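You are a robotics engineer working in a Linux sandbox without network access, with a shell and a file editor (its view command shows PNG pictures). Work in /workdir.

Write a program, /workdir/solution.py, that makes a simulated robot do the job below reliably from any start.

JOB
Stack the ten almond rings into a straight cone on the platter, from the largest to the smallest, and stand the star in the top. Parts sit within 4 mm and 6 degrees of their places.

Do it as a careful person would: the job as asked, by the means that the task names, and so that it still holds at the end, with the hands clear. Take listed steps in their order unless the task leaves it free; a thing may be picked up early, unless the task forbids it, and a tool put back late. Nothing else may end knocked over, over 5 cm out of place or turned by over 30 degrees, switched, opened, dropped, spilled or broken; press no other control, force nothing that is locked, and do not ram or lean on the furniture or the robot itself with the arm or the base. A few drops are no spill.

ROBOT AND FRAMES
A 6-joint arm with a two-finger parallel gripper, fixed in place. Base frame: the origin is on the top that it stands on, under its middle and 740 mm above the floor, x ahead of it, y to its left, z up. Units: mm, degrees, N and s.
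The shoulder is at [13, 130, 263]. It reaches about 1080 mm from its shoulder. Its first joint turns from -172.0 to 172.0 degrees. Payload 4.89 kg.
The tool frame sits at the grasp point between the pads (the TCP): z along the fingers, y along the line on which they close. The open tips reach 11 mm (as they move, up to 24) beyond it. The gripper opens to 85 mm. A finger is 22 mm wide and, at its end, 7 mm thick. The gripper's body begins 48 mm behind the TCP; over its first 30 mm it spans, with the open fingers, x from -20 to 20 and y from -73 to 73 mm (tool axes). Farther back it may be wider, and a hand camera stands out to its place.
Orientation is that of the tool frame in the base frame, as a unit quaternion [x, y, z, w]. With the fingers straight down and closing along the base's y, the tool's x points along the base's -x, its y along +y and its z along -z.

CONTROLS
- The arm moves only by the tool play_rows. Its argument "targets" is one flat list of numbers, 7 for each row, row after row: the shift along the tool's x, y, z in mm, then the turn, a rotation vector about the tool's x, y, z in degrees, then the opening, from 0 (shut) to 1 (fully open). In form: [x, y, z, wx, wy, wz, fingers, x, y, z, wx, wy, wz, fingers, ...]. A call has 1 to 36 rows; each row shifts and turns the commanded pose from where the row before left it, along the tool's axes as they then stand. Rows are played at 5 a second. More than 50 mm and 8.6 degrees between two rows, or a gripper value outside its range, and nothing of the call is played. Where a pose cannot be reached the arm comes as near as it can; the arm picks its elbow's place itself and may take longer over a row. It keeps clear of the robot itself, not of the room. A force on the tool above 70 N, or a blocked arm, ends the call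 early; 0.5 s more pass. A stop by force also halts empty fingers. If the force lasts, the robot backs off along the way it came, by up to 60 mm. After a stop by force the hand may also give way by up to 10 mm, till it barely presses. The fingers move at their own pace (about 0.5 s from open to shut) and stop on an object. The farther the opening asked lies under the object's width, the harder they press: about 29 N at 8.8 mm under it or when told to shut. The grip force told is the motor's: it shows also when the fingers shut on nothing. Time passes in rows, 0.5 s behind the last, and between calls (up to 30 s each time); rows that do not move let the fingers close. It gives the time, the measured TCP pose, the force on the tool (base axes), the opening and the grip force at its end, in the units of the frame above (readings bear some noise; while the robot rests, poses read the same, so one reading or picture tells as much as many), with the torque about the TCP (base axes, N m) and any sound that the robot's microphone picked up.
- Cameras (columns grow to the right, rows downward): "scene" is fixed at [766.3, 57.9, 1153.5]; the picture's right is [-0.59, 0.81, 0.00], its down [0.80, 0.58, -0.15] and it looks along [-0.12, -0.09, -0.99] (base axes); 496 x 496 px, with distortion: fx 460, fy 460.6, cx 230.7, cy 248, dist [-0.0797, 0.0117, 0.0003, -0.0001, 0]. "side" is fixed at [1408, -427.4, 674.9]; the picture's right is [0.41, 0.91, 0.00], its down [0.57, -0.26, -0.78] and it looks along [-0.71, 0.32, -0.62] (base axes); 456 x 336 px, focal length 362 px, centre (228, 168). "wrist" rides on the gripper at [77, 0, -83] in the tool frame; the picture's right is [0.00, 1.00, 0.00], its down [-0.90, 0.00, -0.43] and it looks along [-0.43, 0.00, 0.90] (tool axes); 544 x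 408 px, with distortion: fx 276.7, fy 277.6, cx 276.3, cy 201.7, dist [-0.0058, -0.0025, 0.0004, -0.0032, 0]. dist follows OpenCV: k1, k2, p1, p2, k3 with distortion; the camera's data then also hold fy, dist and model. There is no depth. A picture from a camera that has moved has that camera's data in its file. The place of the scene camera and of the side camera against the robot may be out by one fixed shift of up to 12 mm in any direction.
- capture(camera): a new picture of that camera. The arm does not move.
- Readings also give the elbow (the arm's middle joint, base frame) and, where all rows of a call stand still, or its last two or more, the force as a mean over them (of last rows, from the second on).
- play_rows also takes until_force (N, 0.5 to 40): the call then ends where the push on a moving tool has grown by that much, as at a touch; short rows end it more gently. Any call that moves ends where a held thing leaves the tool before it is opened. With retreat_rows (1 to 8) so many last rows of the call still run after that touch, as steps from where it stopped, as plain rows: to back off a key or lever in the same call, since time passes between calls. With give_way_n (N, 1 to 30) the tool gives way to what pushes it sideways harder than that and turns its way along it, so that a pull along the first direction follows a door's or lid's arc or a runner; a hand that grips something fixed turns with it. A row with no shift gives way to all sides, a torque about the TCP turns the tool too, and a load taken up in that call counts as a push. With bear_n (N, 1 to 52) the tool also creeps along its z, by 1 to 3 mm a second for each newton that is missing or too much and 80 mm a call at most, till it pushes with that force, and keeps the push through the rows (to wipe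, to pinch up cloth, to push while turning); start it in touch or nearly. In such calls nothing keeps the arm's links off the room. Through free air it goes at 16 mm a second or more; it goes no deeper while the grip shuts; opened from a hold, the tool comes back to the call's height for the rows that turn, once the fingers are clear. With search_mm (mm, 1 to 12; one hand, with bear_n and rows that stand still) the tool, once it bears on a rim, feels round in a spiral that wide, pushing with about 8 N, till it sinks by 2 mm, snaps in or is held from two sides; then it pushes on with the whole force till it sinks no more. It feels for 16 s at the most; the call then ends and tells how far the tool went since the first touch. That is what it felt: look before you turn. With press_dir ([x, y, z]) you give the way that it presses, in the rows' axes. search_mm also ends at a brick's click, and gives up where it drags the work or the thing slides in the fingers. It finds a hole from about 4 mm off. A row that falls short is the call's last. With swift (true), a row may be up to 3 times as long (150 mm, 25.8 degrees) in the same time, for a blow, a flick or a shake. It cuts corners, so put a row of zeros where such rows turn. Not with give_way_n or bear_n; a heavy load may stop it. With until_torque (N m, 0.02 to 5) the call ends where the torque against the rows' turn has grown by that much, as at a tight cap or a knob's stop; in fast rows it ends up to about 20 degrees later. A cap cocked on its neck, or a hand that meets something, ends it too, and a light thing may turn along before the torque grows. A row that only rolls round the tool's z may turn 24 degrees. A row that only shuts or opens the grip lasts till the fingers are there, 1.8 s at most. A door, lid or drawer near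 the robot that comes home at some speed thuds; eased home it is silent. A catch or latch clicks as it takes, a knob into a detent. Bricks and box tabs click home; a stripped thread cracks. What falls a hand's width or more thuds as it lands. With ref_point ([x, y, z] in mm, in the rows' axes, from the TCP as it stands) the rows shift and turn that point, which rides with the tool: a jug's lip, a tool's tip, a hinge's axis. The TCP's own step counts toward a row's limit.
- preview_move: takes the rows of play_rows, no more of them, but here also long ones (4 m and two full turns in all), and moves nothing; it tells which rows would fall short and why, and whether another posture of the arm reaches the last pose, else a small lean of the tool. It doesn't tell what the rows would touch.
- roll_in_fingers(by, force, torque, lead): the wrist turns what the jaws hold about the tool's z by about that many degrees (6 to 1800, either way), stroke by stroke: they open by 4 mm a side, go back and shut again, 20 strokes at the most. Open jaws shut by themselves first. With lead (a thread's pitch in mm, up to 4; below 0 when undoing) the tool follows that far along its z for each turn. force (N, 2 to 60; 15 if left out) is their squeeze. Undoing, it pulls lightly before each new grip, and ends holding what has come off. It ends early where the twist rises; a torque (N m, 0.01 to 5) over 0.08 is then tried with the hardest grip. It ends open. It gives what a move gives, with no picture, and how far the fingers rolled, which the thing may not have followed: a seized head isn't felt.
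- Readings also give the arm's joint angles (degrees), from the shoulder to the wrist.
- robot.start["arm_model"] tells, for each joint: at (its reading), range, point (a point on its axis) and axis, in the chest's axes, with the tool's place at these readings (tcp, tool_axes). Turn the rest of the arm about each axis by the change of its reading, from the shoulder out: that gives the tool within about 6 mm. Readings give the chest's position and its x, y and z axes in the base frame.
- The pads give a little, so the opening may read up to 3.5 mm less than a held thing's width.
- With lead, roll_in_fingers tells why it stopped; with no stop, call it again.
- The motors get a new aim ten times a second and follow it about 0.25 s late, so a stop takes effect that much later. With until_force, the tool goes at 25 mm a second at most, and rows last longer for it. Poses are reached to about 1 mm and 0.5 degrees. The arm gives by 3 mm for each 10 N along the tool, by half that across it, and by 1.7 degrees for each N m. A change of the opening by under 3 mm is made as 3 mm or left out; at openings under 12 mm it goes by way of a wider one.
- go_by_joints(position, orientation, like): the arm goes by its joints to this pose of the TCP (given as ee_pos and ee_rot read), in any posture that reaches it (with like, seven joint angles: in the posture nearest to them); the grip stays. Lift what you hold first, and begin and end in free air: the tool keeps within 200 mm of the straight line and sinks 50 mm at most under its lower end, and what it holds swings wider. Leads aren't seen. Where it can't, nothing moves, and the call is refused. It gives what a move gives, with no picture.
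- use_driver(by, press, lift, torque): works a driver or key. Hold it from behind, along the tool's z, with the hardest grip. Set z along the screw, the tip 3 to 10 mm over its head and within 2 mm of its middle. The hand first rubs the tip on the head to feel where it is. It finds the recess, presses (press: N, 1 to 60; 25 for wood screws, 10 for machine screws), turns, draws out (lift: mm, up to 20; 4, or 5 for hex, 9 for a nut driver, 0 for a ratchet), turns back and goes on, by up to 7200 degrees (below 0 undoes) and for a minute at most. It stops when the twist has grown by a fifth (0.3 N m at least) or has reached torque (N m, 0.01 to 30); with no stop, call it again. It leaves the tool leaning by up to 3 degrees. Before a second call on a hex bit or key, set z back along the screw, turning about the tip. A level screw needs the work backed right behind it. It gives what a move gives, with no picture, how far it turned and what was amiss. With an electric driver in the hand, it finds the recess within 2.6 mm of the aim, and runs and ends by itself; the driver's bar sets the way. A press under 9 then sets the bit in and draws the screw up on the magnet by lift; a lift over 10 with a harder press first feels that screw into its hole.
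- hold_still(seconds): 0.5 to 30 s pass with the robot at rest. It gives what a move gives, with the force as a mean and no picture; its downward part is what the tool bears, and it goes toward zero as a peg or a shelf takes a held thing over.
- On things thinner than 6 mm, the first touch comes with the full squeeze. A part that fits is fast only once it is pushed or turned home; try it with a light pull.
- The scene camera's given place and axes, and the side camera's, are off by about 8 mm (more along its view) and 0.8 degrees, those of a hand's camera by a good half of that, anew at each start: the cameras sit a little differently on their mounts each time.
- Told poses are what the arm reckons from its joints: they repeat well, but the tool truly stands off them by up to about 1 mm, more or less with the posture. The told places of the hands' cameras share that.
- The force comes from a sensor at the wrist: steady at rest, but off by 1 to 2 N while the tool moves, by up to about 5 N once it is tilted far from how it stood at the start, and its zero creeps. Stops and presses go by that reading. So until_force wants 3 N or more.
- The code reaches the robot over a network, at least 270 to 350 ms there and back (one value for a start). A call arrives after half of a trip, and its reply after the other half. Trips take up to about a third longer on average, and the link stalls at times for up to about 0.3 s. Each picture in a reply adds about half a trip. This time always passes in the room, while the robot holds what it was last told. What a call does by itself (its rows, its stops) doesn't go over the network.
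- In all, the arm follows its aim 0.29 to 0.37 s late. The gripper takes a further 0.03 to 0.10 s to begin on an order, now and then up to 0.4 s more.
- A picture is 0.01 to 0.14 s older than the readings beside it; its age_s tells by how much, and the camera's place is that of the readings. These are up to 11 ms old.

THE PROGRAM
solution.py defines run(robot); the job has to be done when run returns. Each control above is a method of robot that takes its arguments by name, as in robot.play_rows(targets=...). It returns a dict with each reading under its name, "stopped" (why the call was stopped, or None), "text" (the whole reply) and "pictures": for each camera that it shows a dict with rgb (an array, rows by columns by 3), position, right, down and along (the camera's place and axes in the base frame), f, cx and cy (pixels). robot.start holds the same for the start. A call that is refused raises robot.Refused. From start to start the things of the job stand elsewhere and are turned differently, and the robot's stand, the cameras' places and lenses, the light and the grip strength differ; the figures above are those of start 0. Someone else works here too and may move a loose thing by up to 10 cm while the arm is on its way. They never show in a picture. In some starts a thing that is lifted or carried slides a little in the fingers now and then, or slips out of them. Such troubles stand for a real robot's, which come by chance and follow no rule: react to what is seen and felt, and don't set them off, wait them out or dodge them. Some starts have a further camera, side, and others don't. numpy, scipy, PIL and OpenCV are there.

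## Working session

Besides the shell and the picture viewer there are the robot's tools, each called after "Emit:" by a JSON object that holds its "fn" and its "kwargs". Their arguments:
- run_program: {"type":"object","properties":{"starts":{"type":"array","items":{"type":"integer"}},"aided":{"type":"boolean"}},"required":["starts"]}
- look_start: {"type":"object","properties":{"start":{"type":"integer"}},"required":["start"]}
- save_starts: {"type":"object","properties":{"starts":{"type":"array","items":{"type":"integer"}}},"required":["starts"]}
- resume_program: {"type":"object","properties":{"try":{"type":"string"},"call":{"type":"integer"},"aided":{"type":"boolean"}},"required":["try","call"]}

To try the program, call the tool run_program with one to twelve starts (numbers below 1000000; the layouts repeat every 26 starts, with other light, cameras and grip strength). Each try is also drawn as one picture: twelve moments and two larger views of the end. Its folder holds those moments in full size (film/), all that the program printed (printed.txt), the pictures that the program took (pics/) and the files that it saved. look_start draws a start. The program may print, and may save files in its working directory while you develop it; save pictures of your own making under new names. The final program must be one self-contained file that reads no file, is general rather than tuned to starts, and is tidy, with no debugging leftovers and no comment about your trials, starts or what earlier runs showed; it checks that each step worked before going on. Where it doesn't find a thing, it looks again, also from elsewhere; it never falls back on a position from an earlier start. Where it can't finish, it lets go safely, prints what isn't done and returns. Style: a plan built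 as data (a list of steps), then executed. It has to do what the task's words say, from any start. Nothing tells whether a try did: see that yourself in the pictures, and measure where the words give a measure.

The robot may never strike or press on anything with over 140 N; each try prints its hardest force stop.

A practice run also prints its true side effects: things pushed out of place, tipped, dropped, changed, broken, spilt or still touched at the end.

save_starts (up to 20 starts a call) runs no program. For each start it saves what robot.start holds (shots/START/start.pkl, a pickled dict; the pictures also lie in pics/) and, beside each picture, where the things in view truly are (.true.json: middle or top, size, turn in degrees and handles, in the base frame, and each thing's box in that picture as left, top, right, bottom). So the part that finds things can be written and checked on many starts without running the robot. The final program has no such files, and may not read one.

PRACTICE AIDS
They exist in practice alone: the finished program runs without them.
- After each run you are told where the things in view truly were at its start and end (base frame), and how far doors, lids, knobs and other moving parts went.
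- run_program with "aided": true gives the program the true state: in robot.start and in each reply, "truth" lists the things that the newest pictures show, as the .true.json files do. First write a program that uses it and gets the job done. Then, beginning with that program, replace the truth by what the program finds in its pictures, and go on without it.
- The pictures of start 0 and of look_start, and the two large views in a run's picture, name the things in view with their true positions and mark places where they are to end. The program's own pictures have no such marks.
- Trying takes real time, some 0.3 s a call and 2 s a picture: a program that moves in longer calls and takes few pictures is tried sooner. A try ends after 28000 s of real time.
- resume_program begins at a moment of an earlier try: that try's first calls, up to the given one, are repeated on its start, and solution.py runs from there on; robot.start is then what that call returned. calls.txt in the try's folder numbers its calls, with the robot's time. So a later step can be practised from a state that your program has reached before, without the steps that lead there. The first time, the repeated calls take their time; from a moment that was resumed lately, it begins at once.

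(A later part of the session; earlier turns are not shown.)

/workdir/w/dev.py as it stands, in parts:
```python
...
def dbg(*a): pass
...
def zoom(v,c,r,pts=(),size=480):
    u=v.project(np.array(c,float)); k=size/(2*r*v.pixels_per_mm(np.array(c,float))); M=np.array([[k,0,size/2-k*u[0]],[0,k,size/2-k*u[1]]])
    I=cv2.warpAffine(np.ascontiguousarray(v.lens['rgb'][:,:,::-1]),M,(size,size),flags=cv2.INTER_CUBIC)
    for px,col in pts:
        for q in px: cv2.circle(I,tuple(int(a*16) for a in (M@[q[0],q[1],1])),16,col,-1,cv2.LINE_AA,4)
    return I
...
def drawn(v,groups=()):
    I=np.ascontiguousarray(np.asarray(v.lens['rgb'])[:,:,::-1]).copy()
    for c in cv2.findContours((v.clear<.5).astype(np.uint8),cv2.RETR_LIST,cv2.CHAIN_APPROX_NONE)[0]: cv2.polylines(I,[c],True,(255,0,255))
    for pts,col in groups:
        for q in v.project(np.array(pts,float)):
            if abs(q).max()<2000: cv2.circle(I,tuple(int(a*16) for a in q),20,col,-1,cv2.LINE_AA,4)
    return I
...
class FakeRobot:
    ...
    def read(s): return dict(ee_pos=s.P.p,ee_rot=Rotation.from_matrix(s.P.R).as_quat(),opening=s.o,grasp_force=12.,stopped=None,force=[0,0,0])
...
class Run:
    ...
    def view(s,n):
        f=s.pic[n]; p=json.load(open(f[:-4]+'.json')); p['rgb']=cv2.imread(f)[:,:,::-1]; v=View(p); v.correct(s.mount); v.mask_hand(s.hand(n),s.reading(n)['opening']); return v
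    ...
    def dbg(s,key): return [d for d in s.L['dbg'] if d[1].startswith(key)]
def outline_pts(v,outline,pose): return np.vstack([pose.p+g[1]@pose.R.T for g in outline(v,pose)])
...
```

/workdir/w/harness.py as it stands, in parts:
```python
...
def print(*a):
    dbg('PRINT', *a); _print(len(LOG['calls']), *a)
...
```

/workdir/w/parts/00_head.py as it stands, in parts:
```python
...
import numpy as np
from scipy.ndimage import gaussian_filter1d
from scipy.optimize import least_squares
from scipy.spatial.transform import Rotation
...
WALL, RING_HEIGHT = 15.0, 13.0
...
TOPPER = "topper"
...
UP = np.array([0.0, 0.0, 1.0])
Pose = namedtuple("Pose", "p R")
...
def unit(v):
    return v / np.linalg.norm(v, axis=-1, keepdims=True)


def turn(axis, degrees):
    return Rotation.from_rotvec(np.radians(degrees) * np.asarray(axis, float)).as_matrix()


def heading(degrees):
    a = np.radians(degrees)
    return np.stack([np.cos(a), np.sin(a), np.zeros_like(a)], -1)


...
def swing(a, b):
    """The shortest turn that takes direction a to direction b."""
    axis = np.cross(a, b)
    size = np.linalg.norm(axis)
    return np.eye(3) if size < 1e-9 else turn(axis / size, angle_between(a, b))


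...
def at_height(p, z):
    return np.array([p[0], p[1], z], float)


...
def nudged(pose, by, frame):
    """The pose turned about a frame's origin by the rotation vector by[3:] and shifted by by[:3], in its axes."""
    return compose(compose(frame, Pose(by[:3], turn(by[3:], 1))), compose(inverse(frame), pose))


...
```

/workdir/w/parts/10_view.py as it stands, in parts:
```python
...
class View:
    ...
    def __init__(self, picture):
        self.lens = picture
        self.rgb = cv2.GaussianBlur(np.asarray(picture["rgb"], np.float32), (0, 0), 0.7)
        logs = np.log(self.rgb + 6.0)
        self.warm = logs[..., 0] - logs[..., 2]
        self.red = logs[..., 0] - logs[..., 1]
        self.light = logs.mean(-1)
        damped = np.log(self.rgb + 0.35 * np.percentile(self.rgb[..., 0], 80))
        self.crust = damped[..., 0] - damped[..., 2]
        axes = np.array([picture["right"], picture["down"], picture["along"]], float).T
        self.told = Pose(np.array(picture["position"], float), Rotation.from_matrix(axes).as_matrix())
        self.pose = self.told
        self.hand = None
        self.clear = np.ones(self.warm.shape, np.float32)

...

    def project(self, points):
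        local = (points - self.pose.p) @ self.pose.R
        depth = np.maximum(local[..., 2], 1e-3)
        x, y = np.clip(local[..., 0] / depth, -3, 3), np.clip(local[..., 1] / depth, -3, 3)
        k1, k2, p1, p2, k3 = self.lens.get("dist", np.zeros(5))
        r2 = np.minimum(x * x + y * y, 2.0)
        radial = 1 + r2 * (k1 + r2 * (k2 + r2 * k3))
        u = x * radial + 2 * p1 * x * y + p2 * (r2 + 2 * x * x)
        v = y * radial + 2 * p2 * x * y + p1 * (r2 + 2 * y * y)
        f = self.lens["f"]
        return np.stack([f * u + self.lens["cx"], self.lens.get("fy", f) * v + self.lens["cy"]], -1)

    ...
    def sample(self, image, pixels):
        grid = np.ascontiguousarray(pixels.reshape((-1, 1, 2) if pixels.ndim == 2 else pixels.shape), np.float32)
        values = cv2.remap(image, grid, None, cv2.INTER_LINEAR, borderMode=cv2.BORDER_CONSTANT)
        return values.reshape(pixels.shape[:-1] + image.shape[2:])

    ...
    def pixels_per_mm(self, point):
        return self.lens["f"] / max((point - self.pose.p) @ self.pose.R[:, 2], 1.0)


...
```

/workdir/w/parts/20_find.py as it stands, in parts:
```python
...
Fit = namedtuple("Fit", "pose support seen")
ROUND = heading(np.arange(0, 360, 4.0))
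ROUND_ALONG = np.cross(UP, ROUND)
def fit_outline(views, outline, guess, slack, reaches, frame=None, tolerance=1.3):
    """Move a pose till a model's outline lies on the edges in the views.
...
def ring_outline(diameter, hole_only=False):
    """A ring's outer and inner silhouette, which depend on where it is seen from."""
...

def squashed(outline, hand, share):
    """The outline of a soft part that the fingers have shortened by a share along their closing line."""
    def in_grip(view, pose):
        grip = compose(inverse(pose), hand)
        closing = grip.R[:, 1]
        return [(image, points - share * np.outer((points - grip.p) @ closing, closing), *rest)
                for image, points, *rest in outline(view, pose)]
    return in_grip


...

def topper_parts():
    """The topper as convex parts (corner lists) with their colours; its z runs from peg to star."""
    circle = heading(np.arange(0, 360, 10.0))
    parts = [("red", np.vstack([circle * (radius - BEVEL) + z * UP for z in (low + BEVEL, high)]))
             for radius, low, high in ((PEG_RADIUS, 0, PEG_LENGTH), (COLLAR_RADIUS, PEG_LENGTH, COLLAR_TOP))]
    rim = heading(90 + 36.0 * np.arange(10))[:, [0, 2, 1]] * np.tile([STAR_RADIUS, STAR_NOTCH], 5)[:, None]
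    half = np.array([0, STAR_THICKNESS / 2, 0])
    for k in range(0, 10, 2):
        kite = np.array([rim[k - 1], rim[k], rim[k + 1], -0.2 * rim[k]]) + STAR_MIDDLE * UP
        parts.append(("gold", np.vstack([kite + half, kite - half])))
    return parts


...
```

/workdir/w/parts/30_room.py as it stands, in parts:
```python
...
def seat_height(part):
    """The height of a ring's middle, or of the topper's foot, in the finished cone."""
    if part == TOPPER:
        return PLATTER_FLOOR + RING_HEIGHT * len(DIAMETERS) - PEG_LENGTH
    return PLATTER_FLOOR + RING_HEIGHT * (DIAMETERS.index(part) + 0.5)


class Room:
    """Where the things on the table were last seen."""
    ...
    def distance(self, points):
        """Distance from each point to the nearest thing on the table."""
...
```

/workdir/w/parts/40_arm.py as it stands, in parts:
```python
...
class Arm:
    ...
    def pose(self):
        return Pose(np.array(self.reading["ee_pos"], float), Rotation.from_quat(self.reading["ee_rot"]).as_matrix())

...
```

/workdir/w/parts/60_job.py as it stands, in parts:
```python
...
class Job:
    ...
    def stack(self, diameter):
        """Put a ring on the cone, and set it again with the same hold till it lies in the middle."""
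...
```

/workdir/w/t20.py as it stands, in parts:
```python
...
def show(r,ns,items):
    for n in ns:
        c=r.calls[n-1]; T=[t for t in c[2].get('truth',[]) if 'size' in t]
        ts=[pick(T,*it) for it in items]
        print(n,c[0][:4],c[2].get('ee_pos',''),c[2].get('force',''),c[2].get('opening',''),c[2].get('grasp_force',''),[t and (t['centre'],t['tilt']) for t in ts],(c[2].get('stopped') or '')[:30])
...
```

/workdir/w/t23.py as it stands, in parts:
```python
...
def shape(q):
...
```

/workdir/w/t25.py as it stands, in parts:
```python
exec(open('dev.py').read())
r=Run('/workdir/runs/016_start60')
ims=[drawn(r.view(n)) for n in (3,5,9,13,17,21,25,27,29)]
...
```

View /workdir/w/m1.png

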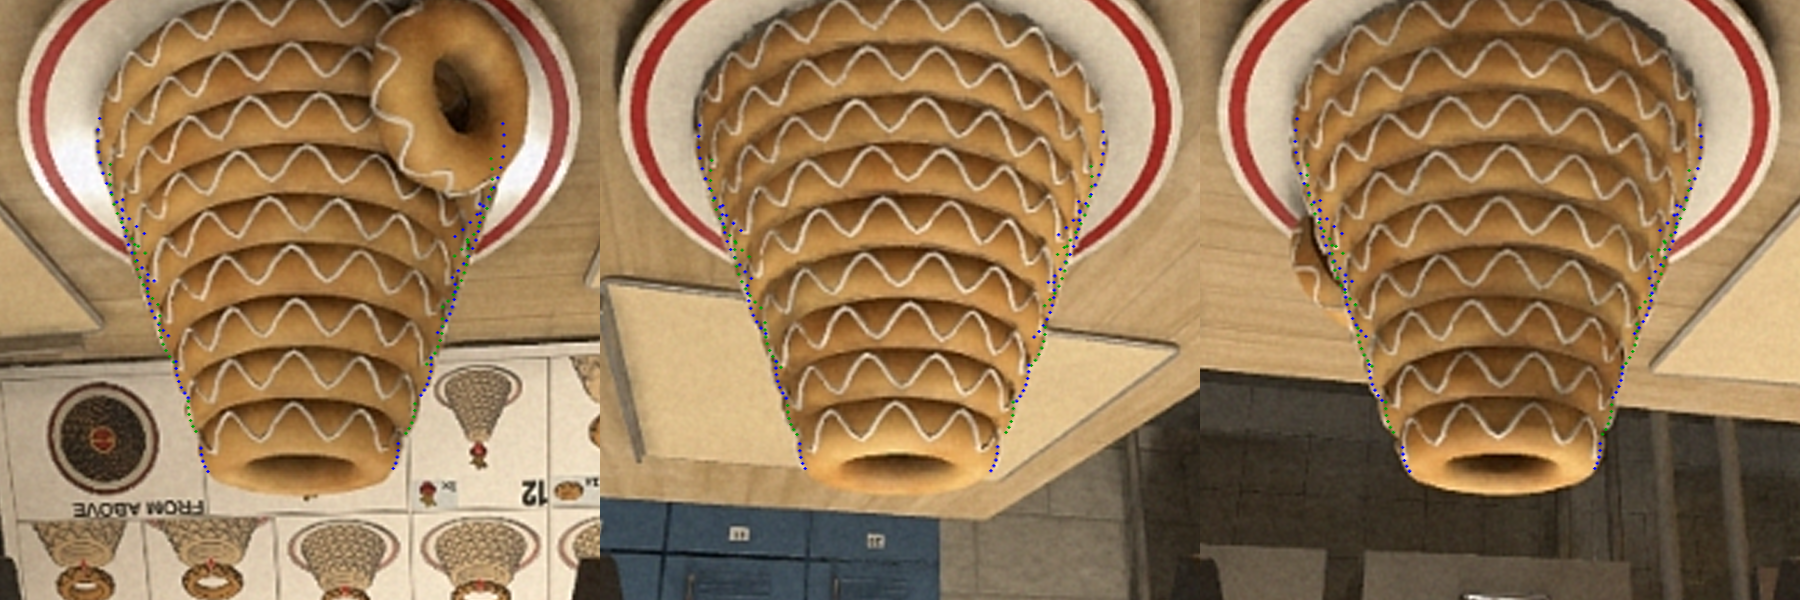

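```bash
cd /workdir/w; cat > t26.py <<'E'
exec(open('dev.py').read())
r=Run('/workdir/runs/016_start60')
def groove_outline(diameter,rad=6.5,ridge=0,least=0.08,hi=-0.55):
    tube=(diameter-WALL)/2*ROUND
    def outline(view,pose):
        if not hasattr(view,'shade'): view.shade=-cv2.morphologyEx(view.light,cv2.MORPH_OPEN,np.ones((4,4)))
        sight = pose.R.T @ (view.pose.p - pose.p) - tube
        out = unit(sight[:, 2:] * ROUND - (sight * ROUND).sum(1)[:, None] * UP) * np.sign(sight[:, 2:])
        keep=out[:,2]<hi
        return [(view.shade,(tube+rad*out)[keep],ROUND_ALONG[keep],-out[keep],least,ridge)]
    return outline
T={142: [577.0, -103.0, 14.0], 132: [577.0, -103.0, 27.0], 122: [577.0, -103.0, 40.0], 112: [577.0, -103.0, 53.0], 102: [577.0, -103.0, 66.0], 92: [578.0, -102.0, 79.0], 82: [578.0, -103.0, 92.0], 72: [577.0, -103.0, 105.0], 62: [576.0, -103.0, 118.0]}
for kw in (dict(),dict(ridge=3,least=0.03,rad=5.5)):
  for ns in ((3,5,7,9,11),(5,9,11),(15,19,23)):
    V=[r.view(n) for n in ns]; print(ns)
    for off in ([0,0,0],[0,-5,0]):
        out=[]
        for D,c in T.items():
            g=Pose(at_height(r.platter.p,seat_height(D))+off,np.eye(3))
            f=fit_outline(V,groove_outline(D,**kw),g,(6,6,2,0,0,0),(4,3,2))
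            out.append('%4.1f,%4.1f,%4.1f s%.1f'%(*(f.pose.p-at_height(c,seat_height(D))),f.support))
        print('  ','|'.join(out))
ims=[]
for n in (5,9,19):
    v=r.view(n); pts=[(v.project(outline_pts(v,groove_outline(D),Pose(at_height(c,seat_height(D)),np.eye(3)))),(255,0,0) if D%20==2 else (0,160,0)) for D,c in T.items()]
    v.lens['rgb']=np.repeat(np.clip(np.exp(-v.shade)*1.6,0,255).astype(np.uint8)[...,None],3,2)
    ims.append(zoom(v,r.platter.p+[0,0,55],100,pts,600))
cv2.imwrite('m1.png',np.hstack(ims))
E
python3 t26.py
```

```text
(3, 5, 7, 9, 11)
   -0.8,-1.6,-5.0 s0.8|-0.8,-1.8,-4.4 s0.7|-0.0,-0.9,-3.7 s0.7|-0.5,-0.3,-3.3 s0.8|-0.5,-0.3,-3.1 s0.8|-0.4,-1.1,-2.9 s0.9|-0.5,-0.9,-2.5 s0.8|-0.1,-0.7,-2.2 s0.9| 0.3,-0.4,-1.8 s0.9
   -0.9,-1.6,-5.0 s0.8|-0.8,-1.8,-4.5 s0.7| 0.0,-0.9,-3.7 s0.8|-0.6,-0.3,-3.4 s0.8|-0.5,-0.3,-3.1 s0.8|-0.4,-1.1,-2.9 s0.9|-0.5,-0.9,-2.5 s0.8|-0.1,-0.7,-2.2 s0.9| 0.3,-0.4,-1.8 s0.9
(5, 9, 11)
   -0.7,-1.3,-5.3 s0.9|-1.6,-1.7,-4.3 s0.6|-0.7,-1.0,-4.0 s0.7|-0.6,-0.3,-3.5 s0.7|-0.8,-0.3,-3.1 s0.8|-0.6,-1.1,-3.0 s0.8|-0.7,-1.0,-2.5 s0.8| 0.0,-0.6,-2.2 s0.9| 0.4,-0.4,-1.8 s0.9
   -0.8,-1.6,-5.1 s0.9|-2.0,-2.3,-4.0 s0.7|-1.0,-1.6,-3.8 s0.7|-1.1,-0.6,-3.4 s0.7|-0.9,-0.4,-3.1 s0.8|-0.6,-1.1,-3.0 s0.8|-0.7,-1.0,-2.5 s0.8| 0.0,-0.7,-2.2 s0.9| 0.4,-0.4,-1.8 s0.9
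(15, 19, 23)
   -0.6, 0.1, 0.0 s0.0|-0.6, 0.1, 0.0 s0.0|-0.6, 0.1, 0.0 s0.0|-0.6, 0.1, 0.0 s0.0|-0.6, 0.1, 0.0 s0.0|-0.3,-1.9,-4.5 s0.8|-0.1,-0.8,-3.8 s0.7|-0.4,-0.3,-3.8 s0.7| 0.2,-0.8,-3.7 s0.7
   -0.6,-4.9, 0.0 s0.0|-0.6,-4.9, 0.0 s0.0|-0.6,-4.9, 0.0 s0.0|-0.6,-4.9, 0.0 s0.0|-0.6,-4.9, 0.0 s0.0|-7.6,-4.6, 2.5 s0.5|-0.2,-0.8,-3.8 s0.7|-0.4,-0.3,-3.8 s0.7| 0.2,-0.9,-3.8 s0.8
(3, 5, 7, 9, 11)
   -0.8,-1.6,-4.1 s0.8|-0.3,-1.2,-3.2 s0.6| 0.1,-0.9,-3.0 s0.8|-0.5,-0.3,-2.8 s0.8|-0.5,-0.1,-2.5 s0.9|-0.4,-1.1,-2.4 s0.9|-0.3,-0.8,-2.0 s0.9|-0.1,-0.5,-1.7 s0.9| 0.3,-0.3,-1.4 s0.9
   -0.8,-1.7,-4.1 s0.8|-0.3,-1.2,-3.2 s0.6| 0.1,-0.9,-3.0 s0.7|-0.5,-0.3,-2.8 s0.8|-0.5,-0.2,-2.5 s0.9|-0.4,-1.1,-2.4 s0.9|-0.3,-0.8,-2.0 s0.9|-0.1,-0.5,-1.7 s0.9| 0.3,-0.4,-1.4 s0.9
(5, 9, 11)
   -1.1,-1.6,-4.2 s0.9|-1.6,-2.0,-3.5 s0.7|-0.6,-1.0,-3.2 s0.7|-0.9,-0.3,-2.9 s0.8|-0.9,-0.3,-2.6 s0.8|-0.6,-1.1,-2.4 s0.9|-0.5,-0.9,-2.0 s0.8| 0.1,-0.5,-1.6 s0.9| 0.4,-0.4,-1.4 s0.9
   -1.1,-1.7,-4.2 s0.9|-1.7,-2.0,-3.5 s0.6|-0.6,-1.0,-3.2 s0.7|-1.0,-0.5,-2.8 s0.7|-0.9,-0.3,-2.5 s0.8|-0.6,-1.1,-2.4 s0.8|-0.5,-0.9,-2.0 s0.9| 0.1,-0.5,-1.6 s0.9| 0.4,-0.4,-1.4 s0.8
(15, 19, 23)
   -0.6, 0.1, 0.0 s0.0|-0.6, 0.1, 0.0 s0.0|-0.6, 0.1, 0.0 s0.0|-0.6, 0.1, 0.0 s0.0|-0.6, 0.1, 0.0 s0.0|-0.3,-1.0,-2.9 s0.6|-0.0,-0.7,-3.0 s0.8|-0.1,-0.2,-3.1 s0.7| 0.1,-0.6,-2.8 s0.7
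   -0.6,-4.9, 0.0 s0.0|-0.6,-4.9, 0.0 s0.0|-0.6,-4.9, 0.0 s0.0|-0.6,-4.9, 0.0 s0.0|-0.6,-4.9, 0.0 s0.0|-0.3,-1.1,-2.9 s0.6|-0.0,-0.8,-3.0 s0.7|-0.1,-0.2,-3.1 s0.7| 0.1,-0.6,-2.9 s0.7
```

View /workdir/w/m1.png

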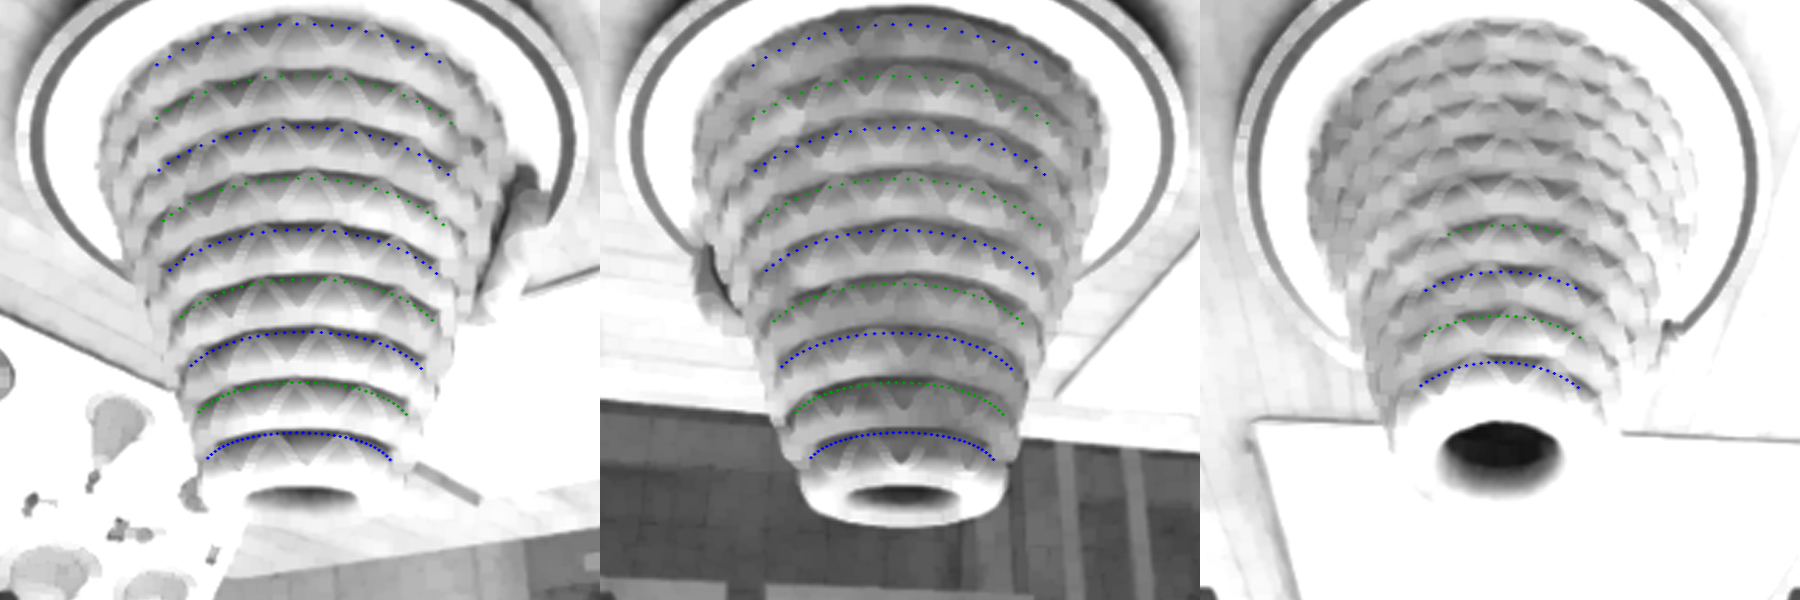

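```bash
cd /workdir/w; cat > t26.py <<'E'
exec(open('dev.py').read())
r=Run('/workdir/runs/016_start60')
def groove_outline(diameter,a=1.0,b=5.0,ridge=0,least=0.08,hi=0.6):
    def outline(view,pose):
        if not hasattr(view,'shade'): view.shade=-cv2.morphologyEx(view.light,cv2.MORPH_OPEN,np.ones((5,5)))
        near=ROUND@unit((view.pose.p-pose.p)*[1,1,0])>hi
        return [(view.shade,(diameter/2-a)*ROUND[near]-b*UP,ROUND_ALONG[near],UP+0*ROUND[near],least,ridge)]
    return outline
T={142: [577.0, -103.0, 14.0], 132: [577.0, -103.0, 27.0], 122: [577.0, -103.0, 40.0], 112: [577.0, -103.0, 53.0], 102: [577.0, -103.0, 66.0], 92: [578.0, -102.0, 79.0], 82: [578.0, -103.0, 92.0], 72: [577.0, -103.0, 105.0], 62: [576.0, -103.0, 118.0]}
for kw in (dict(a=1,b=5),dict(a=0,b=5),dict(a=-1,b=4),dict(a=0,b=4,ridge=3,least=0.03)):
  print(kw)
  for ns in ((5,9,11),):
    V=[r.view(n) for n in ns]
    for off in ([0,0,0],[0,-5,0],[6,3,0]):
        out=[]
        for D,c in T.items():
            g=Pose(at_height(r.platter.p,seat_height(D))+off,np.eye(3))
            f=fit_outline(V,groove_outline(D,**kw),g,(6,6,2,0,0,0),(4,3,2))
            out.append('%4.1f,%4.1f,%4.1f s%.1f'%(*(f.pose.p-at_height(c,seat_height(D))),f.support))
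        print('  ','|'.join(out))
E
python3 t26.py
```

```text
{'a': 1, 'b': 5}
   -0.6,-1.5,-3.7 s0.9|-1.5,-1.9,-2.8 s0.8|-0.5,-1.3,-2.7 s0.8|-1.2,-0.6,-2.4 s0.9|-0.7,-0.4,-2.2 s0.9|-0.6,-1.1,-2.2 s1.0|-0.5,-0.9,-2.0 s1.0|-0.1,-0.8,-1.9 s1.0|-0.1,-0.7,-1.8 s1.0
   -0.5,-1.5,-3.6 s0.9|-1.5,-1.9,-2.8 s0.7|-0.6,-1.3,-2.7 s0.8|-1.2,-0.7,-2.4 s0.8|-0.7,-0.4,-2.2 s0.9|-0.6,-1.2,-2.2 s1.0|-0.5,-0.9,-2.0 s1.0|-0.1,-0.8,-1.9 s1.0|-0.1,-0.7,-1.8 s1.0
   -0.4,-1.6,-3.5 s0.9|-1.5,-1.7,-2.9 s0.8|-0.5,-1.2,-2.7 s0.8|-1.0,-0.5,-2.4 s0.9|-0.7,-0.4,-2.2 s0.9|-0.6,-1.1,-2.2 s1.0|-0.4,-0.9,-2.0 s1.0|-0.1,-0.8,-1.9 s1.0|-0.0,-0.7,-1.8 s1.0
{'a': 0, 'b': 5}
   -0.5,-1.6,-2.2 s0.9|-1.2,-1.8,-1.8 s0.8|-0.4,-1.3,-1.6 s0.8|-1.0,-0.7,-1.5 s0.8|-0.7,-0.4,-1.3 s1.0|-0.7,-1.2,-1.4 s1.0|-0.6,-0.9,-1.4 s1.0|-0.2,-0.8,-1.3 s1.0|-0.1,-0.7,-1.4 s1.0
   -0.5,-1.6,-2.2 s0.9|-1.2,-1.8,-1.8 s0.8|-0.4,-1.3,-1.6 s0.8|-1.0,-0.7,-1.5 s0.8|-0.7,-0.4,-1.3 s1.0|-0.7,-1.2,-1.4 s1.0|-0.6,-0.9,-1.4 s1.0|-0.2,-0.8,-1.3 s1.0|-0.1,-0.7,-1.4 s1.0
   -0.5,-1.6,-2.2 s0.9|-1.2,-1.7,-1.8 s0.8|-0.4,-1.2,-1.6 s0.8|-0.9,-0.6,-1.5 s0.8|-0.7,-0.4,-1.3 s1.0|-0.7,-1.2,-1.4 s1.0|-0.6,-0.9,-1.4 s1.0|-0.2,-0.8,-1.3 s1.0|-0.0,-0.7,-1.4 s1.0
{'a': -1, 'b': 4}
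   -0.5,-1.5,-2.0 s0.9|-1.2,-1.6,-1.6 s0.7|-0.5,-1.2,-1.5 s0.8|-1.1,-0.7,-1.6 s0.8|-0.8,-0.4,-1.5 s1.0|-0.9,-1.2,-1.7 s0.9|-0.6,-0.9,-1.7 s1.0|-0.3,-0.8,-1.8 s1.0|-0.1,-0.7,-1.9 s1.0
   -0.5,-1.5,-1.9 s0.9|-1.2,-1.6,-1.6 s0.7|-0.5,-1.2,-1.5 s0.8|-1.1,-0.8,-1.6 s0.8|-0.8,-0.4,-1.5 s1.0|-0.9,-1.2,-1.7 s0.9|-0.6,-0.9,-1.7 s1.0|-0.3,-0.8,-1.8 s1.0|-0.1,-0.8,-1.9 s1.0
   -0.4,-1.5,-2.0 s0.9|-1.0,-1.6,-1.6 s0.7|-0.4,-1.2,-1.5 s0.8|-1.0,-0.7,-1.5 s0.9|-0.7,-0.4,-1.5 s1.0|-0.9,-1.2,-1.7 s0.9|-0.6,-0.9,-1.7 s1.0|-0.3,-0.8,-1.8 s1.0|-0.1,-0.7,-1.9 s1.0
{'a': 0, 'b': 4, 'ridge': 3, 'least': 0.03}
   -0.7,-1.6,-0.6 s0.8|-1.1,-1.4,-0.4 s0.7|-0.3,-1.1,-0.4 s0.8|-1.2,-0.4,-0.5 s0.8|-0.7,-0.3,-0.4 s0.9|-0.5,-1.2,-0.5 s0.9|-0.5,-0.9,-0.7 s0.9|-0.2,-0.7,-0.7 s1.0|-0.1,-0.7,-0.8 s1.0
   -0.7,-1.6,-0.6 s0.8|-1.1,-1.4,-0.4 s0.7|-0.2,-1.1,-0.4 s0.8|-1.2,-0.4,-0.5 s0.8|-0.7,-0.3,-0.4 s0.9|-0.5,-1.2,-0.5 s0.9|-0.5,-0.9,-0.7 s0.9|-0.2,-0.7,-0.7 s1.0|-0.1,-0.7,-0.8 s1.0
   -0.7,-1.5,-0.6 s0.8|-0.3,-1.2,-0.0 s0.7|-0.2,-1.1,-0.3 s0.8|-1.1,-0.4,-0.5 s0.8|-0.7,-0.3,-0.4 s0.9|-0.5,-1.2,-0.5 s0.9|-0.5,-0.9,-0.7 s0.9|-0.2,-0.7,-0.7 s1.0|-0.0,-0.7,-0.8 s1.0
```

```bash
cd /workdir/w; python3 ana.py 012 014; cat > t27.py <<'E'
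exec(open('dev.py').read())
for s in (52,53,54,55,56,57,58,59,60,61,62):
    r=Run(sorted(glob.glob('/workdir/runs/01[24]_start%d'%s))[-1])
    ms=[m for m in r.dbg('meas') if 'topper' not in m[1]]; out=[]
    for m in ms[:9:4]:
        v=r.view(m[0]); D=int(m[1].split()[1]); P=Pose(*m[2][2]); w=cv2.morphologyEx(v.crust,cv2.MORPH_CLOSE,np.ones((5,5)))
        a=v.sample(w,v.project(P.p+(D-15)/2*ROUND)); b=v.sample(w,v.project(P.p+(D+30)/2*ROUND)); 
        out.append('%.2f(%.2f) sheet %.2f pic %.2f %.2f %.2f'%(np.median(a),np.percentile(a,10),np.median(b),*np.percentile(w[v.clear>0],(30,60,85))))
    print(s,' | '.join(out))
E
python3 t27.py
```

```text
/012_start52
   62:132/l20 F10.9>10.3 t0 e[-1.  2.  0.] | 118:102/l1 F15.2>14.7 t1 e[1. 3. 0.]
/012_start53
  MOVED ('alm', 72) 179 180 [315.0, 27.0, 26.0] [310.0, 23.0, 8.0] near 562
  MOVED ('sta', 0) 278 279 [496.0, -12.0, 21.0] [505.0, 5.0, 14.0] near 493
  MOVED ('sta', 0) 305 306 [450.0, 42.0, 25.0] [456.0, 76.0, 17.0] near 507
  MOVED ('sta', 0) 332 333 [563.0, -121.0, 16.0] [554.0, -128.0, 13.0] near 495
   213:72/l35 F9.9>9.4 t0 e[-0.  0. -1.]
/012_start54
   59:142/l0 F12.3>12.2 t0 e[ 4. -5.  0.] | 93:142/l0 F11.5>11.5 t0 e[ 4. -5. -0.] | 113:132/l0 F13.2>12.3 t2 e[-0. -1. -3.] | 316:52/l3 F14.6>14.1 t3 e[1. 0. 3.] | 337:52/l5 F14.2>13.8 t5 e[-0.  1.  0.]
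/014_start55
   
/014_start56
   44:142/l0 F14.3>11.6 t3 e[ 0. -0. -4.] | 86:122/l0 F12.3>12.0 t3 e[ 0. -0. -3.] | 126:102/l1 F11.0>10.7 t4 e[ 1. -2. -3.]
/014_start57
   68:132/l20 F12.7>11.9 t0 e[-2.  1. -1.]
/014_start58
   62:132/l19 F11.7>9.6 t7 e[ 4. -2. -7.] | 79:132/l20 F11.7>7.8 t18 e[ 10.  -1. -13.] | 98:132/l20 F10.1>8.3 t10 e[ 3. -0. -7.]
/014_start59
   
/014_start60
   176:72/l9 F12.5>12.0 t1 e[ 4. -1. -1.]
/014_start61
   44:142/l1 F11.4>11.3 t1 e[-3.  1.  0.] | 84:122/l1 F12.6>12.9 t0 e[-3.  2. -1.]
/014_start62
   
52 0.55(0.53) sheet 0.32 pic 0.31 0.33 0.38 | 0.54(0.52) sheet 0.31 pic 0.30 0.32 0.35 | 0.56(0.53) sheet 0.32 pic 0.31 0.32 0.36
53 0.51(0.48) sheet 0.25 pic 0.25 0.27 0.33 | 0.49(0.47) sheet 0.25 pic 0.24 0.26 0.31 | 0.25(0.14) sheet 0.27 pic 0.14 0.26 0.30
54 0.51(0.49) sheet 0.26 pic 0.26 0.30 0.34 | 0.51(0.47) sheet 0.26 pic 0.25 0.27 0.32 | 0.52(0.49) sheet 0.26 pic 0.26 0.27 0.31
55 0.46(0.43) sheet 0.20 pic 0.20 0.25 0.29 | 0.44(0.42) sheet 0.20 pic 0.20 0.21 0.26 | 0.46(0.41) sheet 0.20 pic 0.20 0.22 0.26
56 0.59(0.57) sheet 0.35 pic 0.34 0.36 0.41 | 0.58(0.56) sheet 0.35 pic 0.32 0.35 0.39 | 0.61(0.57) sheet 0.36 pic 0.35 0.37 0.40
57 0.45(0.43) sheet 0.20 pic 0.20 0.23 0.27 | 0.45(0.42) sheet 0.20 pic 0.18 0.20 0.25 | 0.47(0.43) sheet 0.20 pic 0.20 0.21 0.26
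58 0.54(0.52) sheet 0.30 pic 0.30 0.33 0.37 | 0.52(0.50) sheet 0.29 pic 0.26 0.30 0.34 | 0.55(0.51) sheet 0.30 pic 0.30 0.32 0.35
59 0.55(0.53) sheet 0.31 pic 0.31 0.33 0.38 | 0.54(0.51) sheet 0.31 pic 0.28 0.31 0.34 | 0.56(0.53) sheet 0.31 pic 0.31 0.32 0.36
60 0.55(0.53) sheet 0.31 pic 0.31 0.34 0.40 | 0.54(0.52) sheet 0.30 pic 0.28 0.31 0.36 | 0.56(0.51) sheet 0.31 pic 0.31 0.32 0.36
61 0.57(0.52) sheet 0.35 pic 0.35 0.38 0.43 | 0.58(0.54) sheet 0.35 pic 0.33 0.37 0.46 | 0.56(0.53) sheet 0.33 pic 0.34 0.35 0.38
62 0.58(0.56) sheet 0.35 pic 0.35 0.37 0.41 | 0.57(0.54) sheet 0.35 pic 0.32 0.36 0.41 | 0.59(0.55) sheet 0.35 pic 0.35 0.36 0.39
```

```bash
cd /workdir/w; python3 - <<'E'
import re
def sub(f,a,b):
    s=open(f).read(); assert s.count(a)==1,(f,a,s.count(a)); open(f,'w').write(s.replace(a,b))
sub('parts/00_head.py','from scipy.ndimage import gaussian_filter1d','from scipy.ndimage import gaussian_filter, gaussian_filter1d')
sub('parts/10_view.py','''        self.crust = damped[..., 0] - damped[..., 2]
''','''        self.crust = damped[..., 0] - damped[..., 2]
        self.shade = -cv2.morphologyEx(self.light, cv2.MORPH_OPEN, np.ones((5, 5)))
''')
sub('parts/10_view.py','''    def project(self, points):
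''','''    def mask_ring(self, diameter, pose):
        """Leave out the part of the picture that a known ring fills."""
        for point in pose.p + (diameter - WALL) / 2 * ROUND @ pose.R.T:
            if (point - self.pose.p) @ self.pose.R[:, 2] > 50:
                radius = round((WALL / 2 + 3) * self.pixels_per_mm(point))
                cv2.circle(self.clear, np.round(self.project(point)).astype(int).tolist(), radius, 0.0, -1)

    def project(self, points):
''')
sub('parts/20_find.py','''def squashed(outline''','''def groove_outline(diameter):
    """The shaded lower edge of a stacked ring, on the side that faces the camera."""
    def outline(view, pose):
        near = ROUND @ unit((view.pose.p - pose.p) * [1, 1, 0]) > 0.6
        points = diameter / 2 * ROUND[near] - RING_HEIGHT / 2 * UP
        return [(view.shade, points, ROUND_ALONG[near], np.broadcast_to(UP, points.shape), 0.08, 0)]
    return outline


def squashed(outline''')
sub('parts/20_find.py','''def topper_parts():''','''def askew_ring_guesses(views, diameter, middle, room, crust, reach=170.0, step=5.0):
    """Poses, at any tilt, in which a ring fills free space that has the rings' colour in all views."""
    pad = int(diameter / 2 / step) + 1
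    level, upright = (np.arange(low - pad * step, high + pad * step, step) for low, high in ((-reach, reach), (5, 170)))
    grid = np.stack(np.meshgrid(middle[0] + level, middle[1] + level, upright, indexing="ij"), -1)
    votes = np.zeros(grid.shape[:3], np.float32)
    for view in views:
        likeness = (cv2.morphologyEx(view.crust, cv2.MORPH_CLOSE, np.ones((5, 5))) - crust + 0.1) / 0.05
        pixels = view.project(grid).reshape(-1, len(upright), 2)
        votes += view.sample(np.clip(likeness, -1.5, 1) * view.clear, pixels).reshape(votes.shape) / len(views)
    likely = votes > -0.2
    votes[likely] -= (room.distance(grid[likely]) < 0) | (grid[likely][:, 2] < 0)
    votes = gaussian_filter(votes, 0.6)
    centres, guesses = grid[pad:-pad, pad:-pad, pad:-pad], []
    for tilt in range(0, 91, 15):
        for way in np.linspace(0, 360, 1 + round(23 * np.sin(np.radians(tilt))), endpoint=False):
            axes = turn(heading(way), tilt)
            cells = np.round((diameter - WALL) / 2 * ROUND[::5] @ axes.T / step).astype(int)
            score = sum(votes[pad + i:i - pad, pad + j:j - pad, pad + k:k - pad] for i, j, k in cells) / len(cells)
            guesses.append((score.max(), Pose(centres.reshape(-1, 3)[score.argmax()], axes)))
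    return sorted(guesses, key=lambda guess: -guess[0])


def topper_parts():''')
E
cat > t28.py <<'E'
exec(open('dev.py').read())
r=Run('/workdir/runs/016_start60')
T={142: [577.0, -103.0, 14.0], 132: [577.0, -103.0, 27.0], 122: [577.0, -103.0, 40.0], 112: [577.0, -103.0, 53.0], 102: [577.0, -103.0, 66.0], 92: [578.0, -102.0, 79.0], 82: [578.0, -103.0, 92.0], 72: [577.0, -103.0, 105.0], 62: [576.0, -103.0, 118.0]}
room=Room(); room.platter=r.platter
for D,c in T.items(): room.parts[D]=Pose(np.array(c),np.eye(3))
for ns in ((13,15,17,19,21,23),(13,17,21),(15,19,23),(3,7,9),(15,19,23,25)):
    V=[r.view(n) for n in ns]
    for v in V:
        for D,P in room.parts.items(): v.mask_ring(D,P)
    t=time.time(); G=askew_ring_guesses(V,52,r.platter.p,room,0.55); print(ns,'%.1fs'%(time.time()-t))
    for s,g in G[:4]:
        f=fit_outline(V,ring_outline(52),g,(8,8,8,20,20,0),(8,5,3,2),frame=g)
        print('  %.2f'%s,g.p,g.R[:,2],'->',f.pose.p,f.pose.R[:,2],'s%.2f v%.2f'%(f.support,f.seen))
ims=[]
for v in V:
    E=np.clip((cv2.morphologyEx(v.crust, cv2.MORPH_CLOSE, np.ones((5, 5)))-0.45)/0.05,-1.5,1)*v.clear
    I=drawn(v,[(outline_pts(v,ring_outline(52),f.pose),(255,0,0))]); ims.append(np.vstack([I,cv2.cvtColor((E*80+130).astype(np.uint8),cv2.COLOR_GRAY2BGR)]))
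cv2.imwrite('m1.png',np.hstack(ims[1:]))
E
python3 t28.py
```

```text
(13, 15, 17, 19, 21, 23) 0.5s
  0.38 [651.45 -97.93  30.  ] [0.96 0.07 0.26] -> [652.32 -98.69  29.67] [0.91 0.   0.42] s0.50 v0.31
  0.38 [ 651.45 -102.93   30.  ] [ 0.95 -0.2   0.26] -> [ 652.74 -101.16   29.71] [ 0.92 -0.03  0.4 ] s0.56 v0.30
  0.34 [ 651.45 -102.93   35.  ] [ 0.86 -0.06  0.5 ] -> [651.75 -99.55  31.01] [ 0.89 -0.04  0.45] s0.50 v0.32
  0.32 [406.45  -2.93 165.  ] [-0.25  0.43  0.87] -> [401.21   3.41 159.72] [-0.27  0.29  0.92] s0.24 v0.29
(13, 17, 21) 0.3s
  0.53 [651.45 -97.93  35.  ] [0.96 0.07 0.26] -> [ 654.85 -104.05   36.22] [0.96 0.11 0.25] s0.50 v0.39
  0.51 [ 651.45 -102.93   30.  ] [ 0.95 -0.2   0.26] -> [ 649.77 -108.77   40.22] [ 0.9  -0.25  0.35] s0.53 v0.28
  0.50 [651.45 -97.93  35.  ] [ 1. -0.  0.] -> [654.56 -91.26  21.53] [ 1.   -0.01  0.06] s0.48 v0.36
  0.50 [651.45 -97.93  35.  ] [-1.  0.  0.] -> [655.31 -98.03  31.97] [-0.99 -0.13 -0.09] s0.45 v0.40
(15, 19, 23) 0.2s
  0.33 [406.45  -7.93 165.  ] [-0.11  0.23  0.97] -> [404.76  -5.51 162.9 ] [-0.23  0.2   0.95] s0.51 v0.30
  0.33 [406.45 -12.93 165.  ] [-0.25  0.43  0.87] -> [400.32  -4.07 161.42] [-0.27  0.29  0.92] s0.51 v0.30
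  0.32 [406.45 -12.93 165.  ] [-0.25  0.06  0.97] -> [406.11  -8.38 164.02] [-0.23  0.2   0.95] s0.51 v0.30
  0.32 [406.45  -7.93 165.  ] [-0.43  0.25  0.87] -> [404.23   0.49 161.24] [-0.27  0.29  0.92] s0.57 v0.28
(3, 7, 9) 0.2s
  0.23 [ 426.45 -252.93   20.  ] [0.96 0.07 0.26] -> [ 423.21 -243.31   27.71] [0.96 0.12 0.25] s0.30 v0.25
  0.22 [ 426.45 -252.93   20.  ] [ 0.95 -0.2   0.26] -> [ 422.89 -242.28   27.12] [ 0.99 -0.02  0.15] s0.44 v0.25
  0.21 [ 426.45 -247.93   20.  ] [ 0.86 -0.06  0.5 ] -> [ 424.24 -239.39   22.37] [ 0.92 -0.02  0.38] s0.22 v0.27
  0.20 [ 426.45 -252.93   20.  ] [ 1. -0.  0.] -> [ 426.58 -242.99   25.59] [ 1.    0.07 -0.04] s0.29 v0.27
(15, 19, 23, 25) 0.2s
  0.37 [651.45 -97.93  30.  ] [0.96 0.07 0.26] -> [652.91 -97.71  27.66] [0.94 0.04 0.34] s0.47 v0.34
  0.34 [ 651.45 -102.93   30.  ] [ 0.95 -0.2   0.26] -> [ 652.79 -106.09   28.76] [ 0.92 -0.09  0.37] s0.55 v0.33
  0.30 [651.45 -97.93  30.  ] [0.84 0.19 0.5 ] -> [652.96 -97.68  27.34] [0.94 0.05 0.33] s0.49 v0.35
  0.30 [ 651.45 -102.93   35.  ] [ 0.86 -0.06  0.5 ] -> [ 652.88 -105.16   28.48] [ 0.93 -0.07  0.37] s0.56 v0.34
```

View /workdir/w/m1.png

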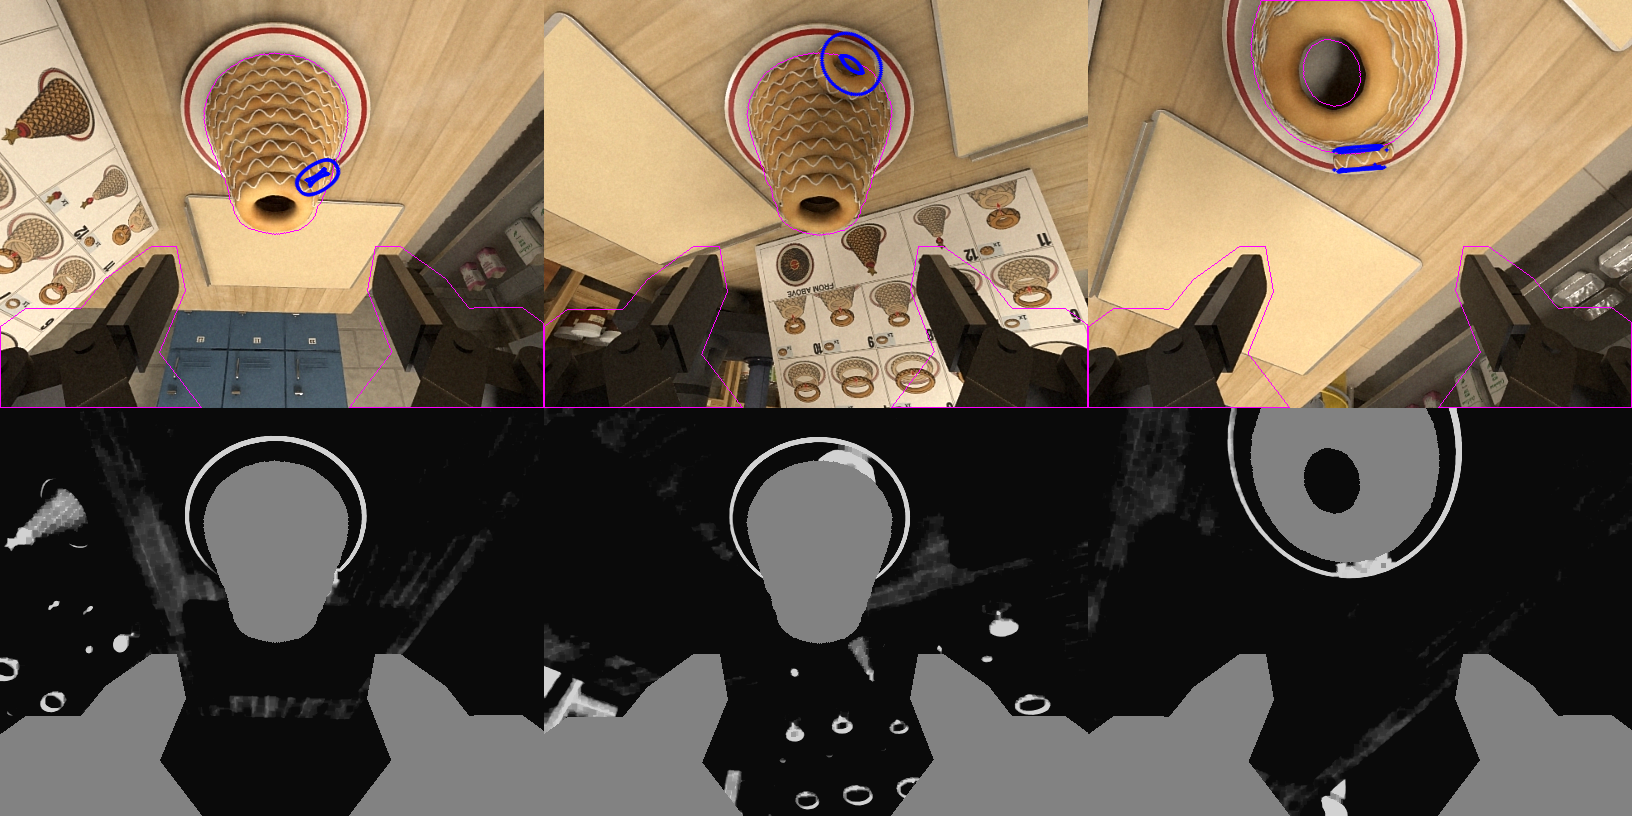

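```bash
cd /workdir/w; cat > ed.py <<'E'
import re
def sub(f,a,b):
    f='/workdir/w/parts/'+f; s=open(f).read(); assert s.count(a)==1,(f,a,s.count(a)); open(f,'w').write(s.replace(a,b))
def redef(f,name,new,indent=''):
    """replace the def/class of that name (up to the next thing at the same indent)"""
    f='/workdir/w/parts/'+f; s=open(f).read()
    m=re.search(r'^%s(def|class) %s\b.*?\n(?=\n+(?: {0,%d}\S)|\Z)'%(indent,name,len(indent)),s,re.S|re.M); assert m,name
    end=m.end()
    if not new:
        while end<len(s) and s[end]=='\n': end+=1
    open(f,'w').write(s[:m.start()]+new.lstrip('\n')+s[end:])
def remeth(f,name,new): redef(f,name,new,'    ')
E
python3 - <<'E'
exec(open('/workdir/w/ed.py').read())
sub('00_head.py','from scipy.optimize import least_squares','from scipy.optimize import least_squares, minimize')
remeth('10_view.py','mask_ring','')
redef('20_find.py','askew_ring_guesses','''
def ring_shadow(view, diameter, pose, margin=0.0):
    """The pixels that a ring covers, from 0 to 1."""
    cover = np.zeros(view.clear.shape, np.uint8)
    tube = pose.p + (diameter - WALL) / 2 * ROUND[::2] @ pose.R.T
    if ((tube - view.pose.p) @ view.pose.R[:, 2]).min() > 50:
        width = round((WALL - 1 + 2 * margin) * view.pixels_per_mm(pose.p))
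        cv2.polylines(cover, [np.round(16 * view.project(tube)).astype(np.int32)], True, 255, width, cv2.LINE_AA, 4)
    return cover * np.float32(1 / 255)


def stray_crust(view, room, crust):
    """Above zero where the rings' colour shows and no known ring explains it, below zero where it does not show."""
    baked = cv2.morphologyEx(view.crust, cv2.MORPH_CLOSE, np.ones((5, 5))) - crust + 0.1
    stray = np.clip(np.minimum(baked, view.warm - 1.7 * view.red + 0.2) / 0.05, -1, 1) * view.clear
    for part, pose in room.parts.items():
        if part != TOPPER:
            stray *= 1 - ring_shadow(view, part, pose, 3.0)
    return stray


def askew_ring_guesses(views, strays, diameter, middle, room, reach=170.0, step=5.0):
    """Poses, at any tilt, in which a ring's wall lies on stray crust in all views, the best first."""
    pad = int(diameter / 2 / step) + 1
    level, upright = (np.arange(low - pad * step, high + pad * step, step) for low, high in ((-reach, reach), (5, 170)))
    grid = np.stack(np.meshgrid(middle[0] + level, middle[1] + level, upright, indexing="ij"), -1)
    votes = np.zeros(grid.shape[:3], np.float32)
    for view, stray in zip(views, strays):
        pixels = view.project(grid).reshape(-1, len(upright), 2)
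        votes += (view.sample(stray + 0.3 * view.clear, pixels).reshape(votes.shape) - 0.3) / len(views)
    likely = votes > -0.3
    votes[likely] -= room.distance(grid[likely]) < 0
    votes = gaussian_filter(votes - (grid[..., 2] < 0), 0.6)
    centres, guesses = grid[pad:-pad, pad:-pad, pad:-pad].reshape(-1, 3), []
    for tilt in range(0, 90, 14):
        for way in np.linspace(0, 360, 1 + round(23 * np.sin(np.radians(tilt))), endpoint=False):
            axes = turn(heading(way), tilt)
            cells = np.round((diameter - WALL) / 2 * ROUND[::5] @ axes.T / step).astype(int)
            score = sum(votes[pad + i:i - pad, pad + j:j - pad, pad + k:k - pad] for i, j, k in cells)
            guesses.append((score.max(), Pose(centres[score.argmax()], axes)))
    return [guess for _, guess in sorted(guesses, key=lambda guess: -guess[0])]


def fit_askew_ring(views, diameter, middle, room, crust):
    """The pose of a ring that leans or lies on something, by its silhouette in views from all round."""
    strays = [stray_crust(view, room, crust) for view in views]

    def overlaps(pose):
        covers = [ring_shadow(view, diameter, pose) for view in views]
        whole = sum(cover.sum() for cover in covers) + 1
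        return [sum(np.vdot(cover, image) for cover, image in zip(covers, images)) / whole
                for images in (strays, map(abs, strays))]

    def cost(by, guess):
        pose = nudged(guess, np.append(by, 0), guess)
        tube = pose.p + (diameter - WALL) / 2 * ROUND[::5] @ pose.R.T
        sunk = np.maximum(5.5 - np.minimum(room.distance(tube), tube[:, 2]), 0)
        return 100 * sunk.mean() - sum(np.vdot(ring_shadow(view, diameter, pose), stray) / view.pixels_per_mm(pose.p) ** 2
                                       for view, stray in zip(views, strays))

    options = {"initial_simplex": np.vstack([np.zeros(5), np.diag([4, 4, 4, 8, 8])]), "xatol": 0.3, "fatol": 3, "maxfev": 150}
    tries = [(minimize(cost, np.zeros(5), guess, "Nelder-Mead", options=options), guess)
             for guess in askew_ring_guesses(views, strays, diameter, middle, room)[:4]]
    for a,g in tries: q=nudged(g,np.append(a.x,0),g); dbg("try",g,q,round(a.fun),a.nfev)  # DBG
    best, guess = min(tries, key=lambda attempt: attempt[0].fun)
    pose = nudged(guess, np.append(best.x, 0), guess)
    agreement, seen = overlaps(pose)
    return Fit(Pose(pose.p, swing(UP, pose.R[:, 2] * np.sign(pose.R[2, 2]))), agreement / max(seen, 1e-6), seen)
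''')
E
cat > t28.py <<'E'
exec(open('dev.py').read())
r=Run('/workdir/runs/016_start60')
T={142: [577.0, -103.0, 14.0], 132: [577.0, -103.0, 27.0], 122: [577.0, -103.0, 40.0], 112: [577.0, -103.0, 53.0], 102: [577.0, -103.0, 66.0], 92: [578.0, -102.0, 79.0], 82: [578.0, -103.0, 92.0], 72: [577.0, -103.0, 105.0], 62: [576.0, -103.0, 118.0]}
room=Room(); room.platter=r.platter
for D,c in T.items(): room.parts[D]=Pose(np.array(c),np.eye(3))
for ns in ((13,15,17,19,21,23),(13,17,21),(15,19,23),(3,7,9),(3,5,7,9,11),(15,19,23,25)):
    V=[r.view(n) for n in ns]
    t=time.time(); f=fit_askew_ring(V,52,r.platter.p,room,0.55); print(ns,'%.1fs'%(time.time()-t),f.pose.p,f.pose.R[:,2],'s%.2f v%.2f'%(f.support,f.seen))
v=V[2]
for name,p in (('ring',[576+23,-103,124]),('band',[577-89*.5,-103-89*.866,12.4]),('table',[750,-200,0])):
    u=v.project(np.array([p],float)); print(name,v.sample(v.warm,u),v.sample(v.red,u))
E
python3 t28.py
```

```text
Traceback (most recent call last):
  File "/workdir/w/t28.py", line 8, in <module>
    t=time.time(); f=fit_askew_ring(V,52,r.platter.p,room,0.55); print(ns,'%.1fs'%(time.time()-t),f.pose.p,f.pose.R[:,2],'s%.2f v%.2f'%(f.support,f.seen))
                     ~~~~~~~~~~~~~~^^^^^^^^^^^^^^^^^^^^^^^^^^^^
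  File "/workdir/w/parts/20_find.py", line 229, in fit_askew_ring
    tries = [(minimize(cost, np.zeros(5), guess, "Nelder-Mead", options=options), guess)
              ~~~~~~~~^^^^^^^^^^^^^^^^^^^^^^^^^^^^^^^^^^^^^^^^^^^^^^^^^^^^^^^^^^
TypeError: fit_askew_ring.<locals>.cost() takes 2 positional arguments but 3 were given
```

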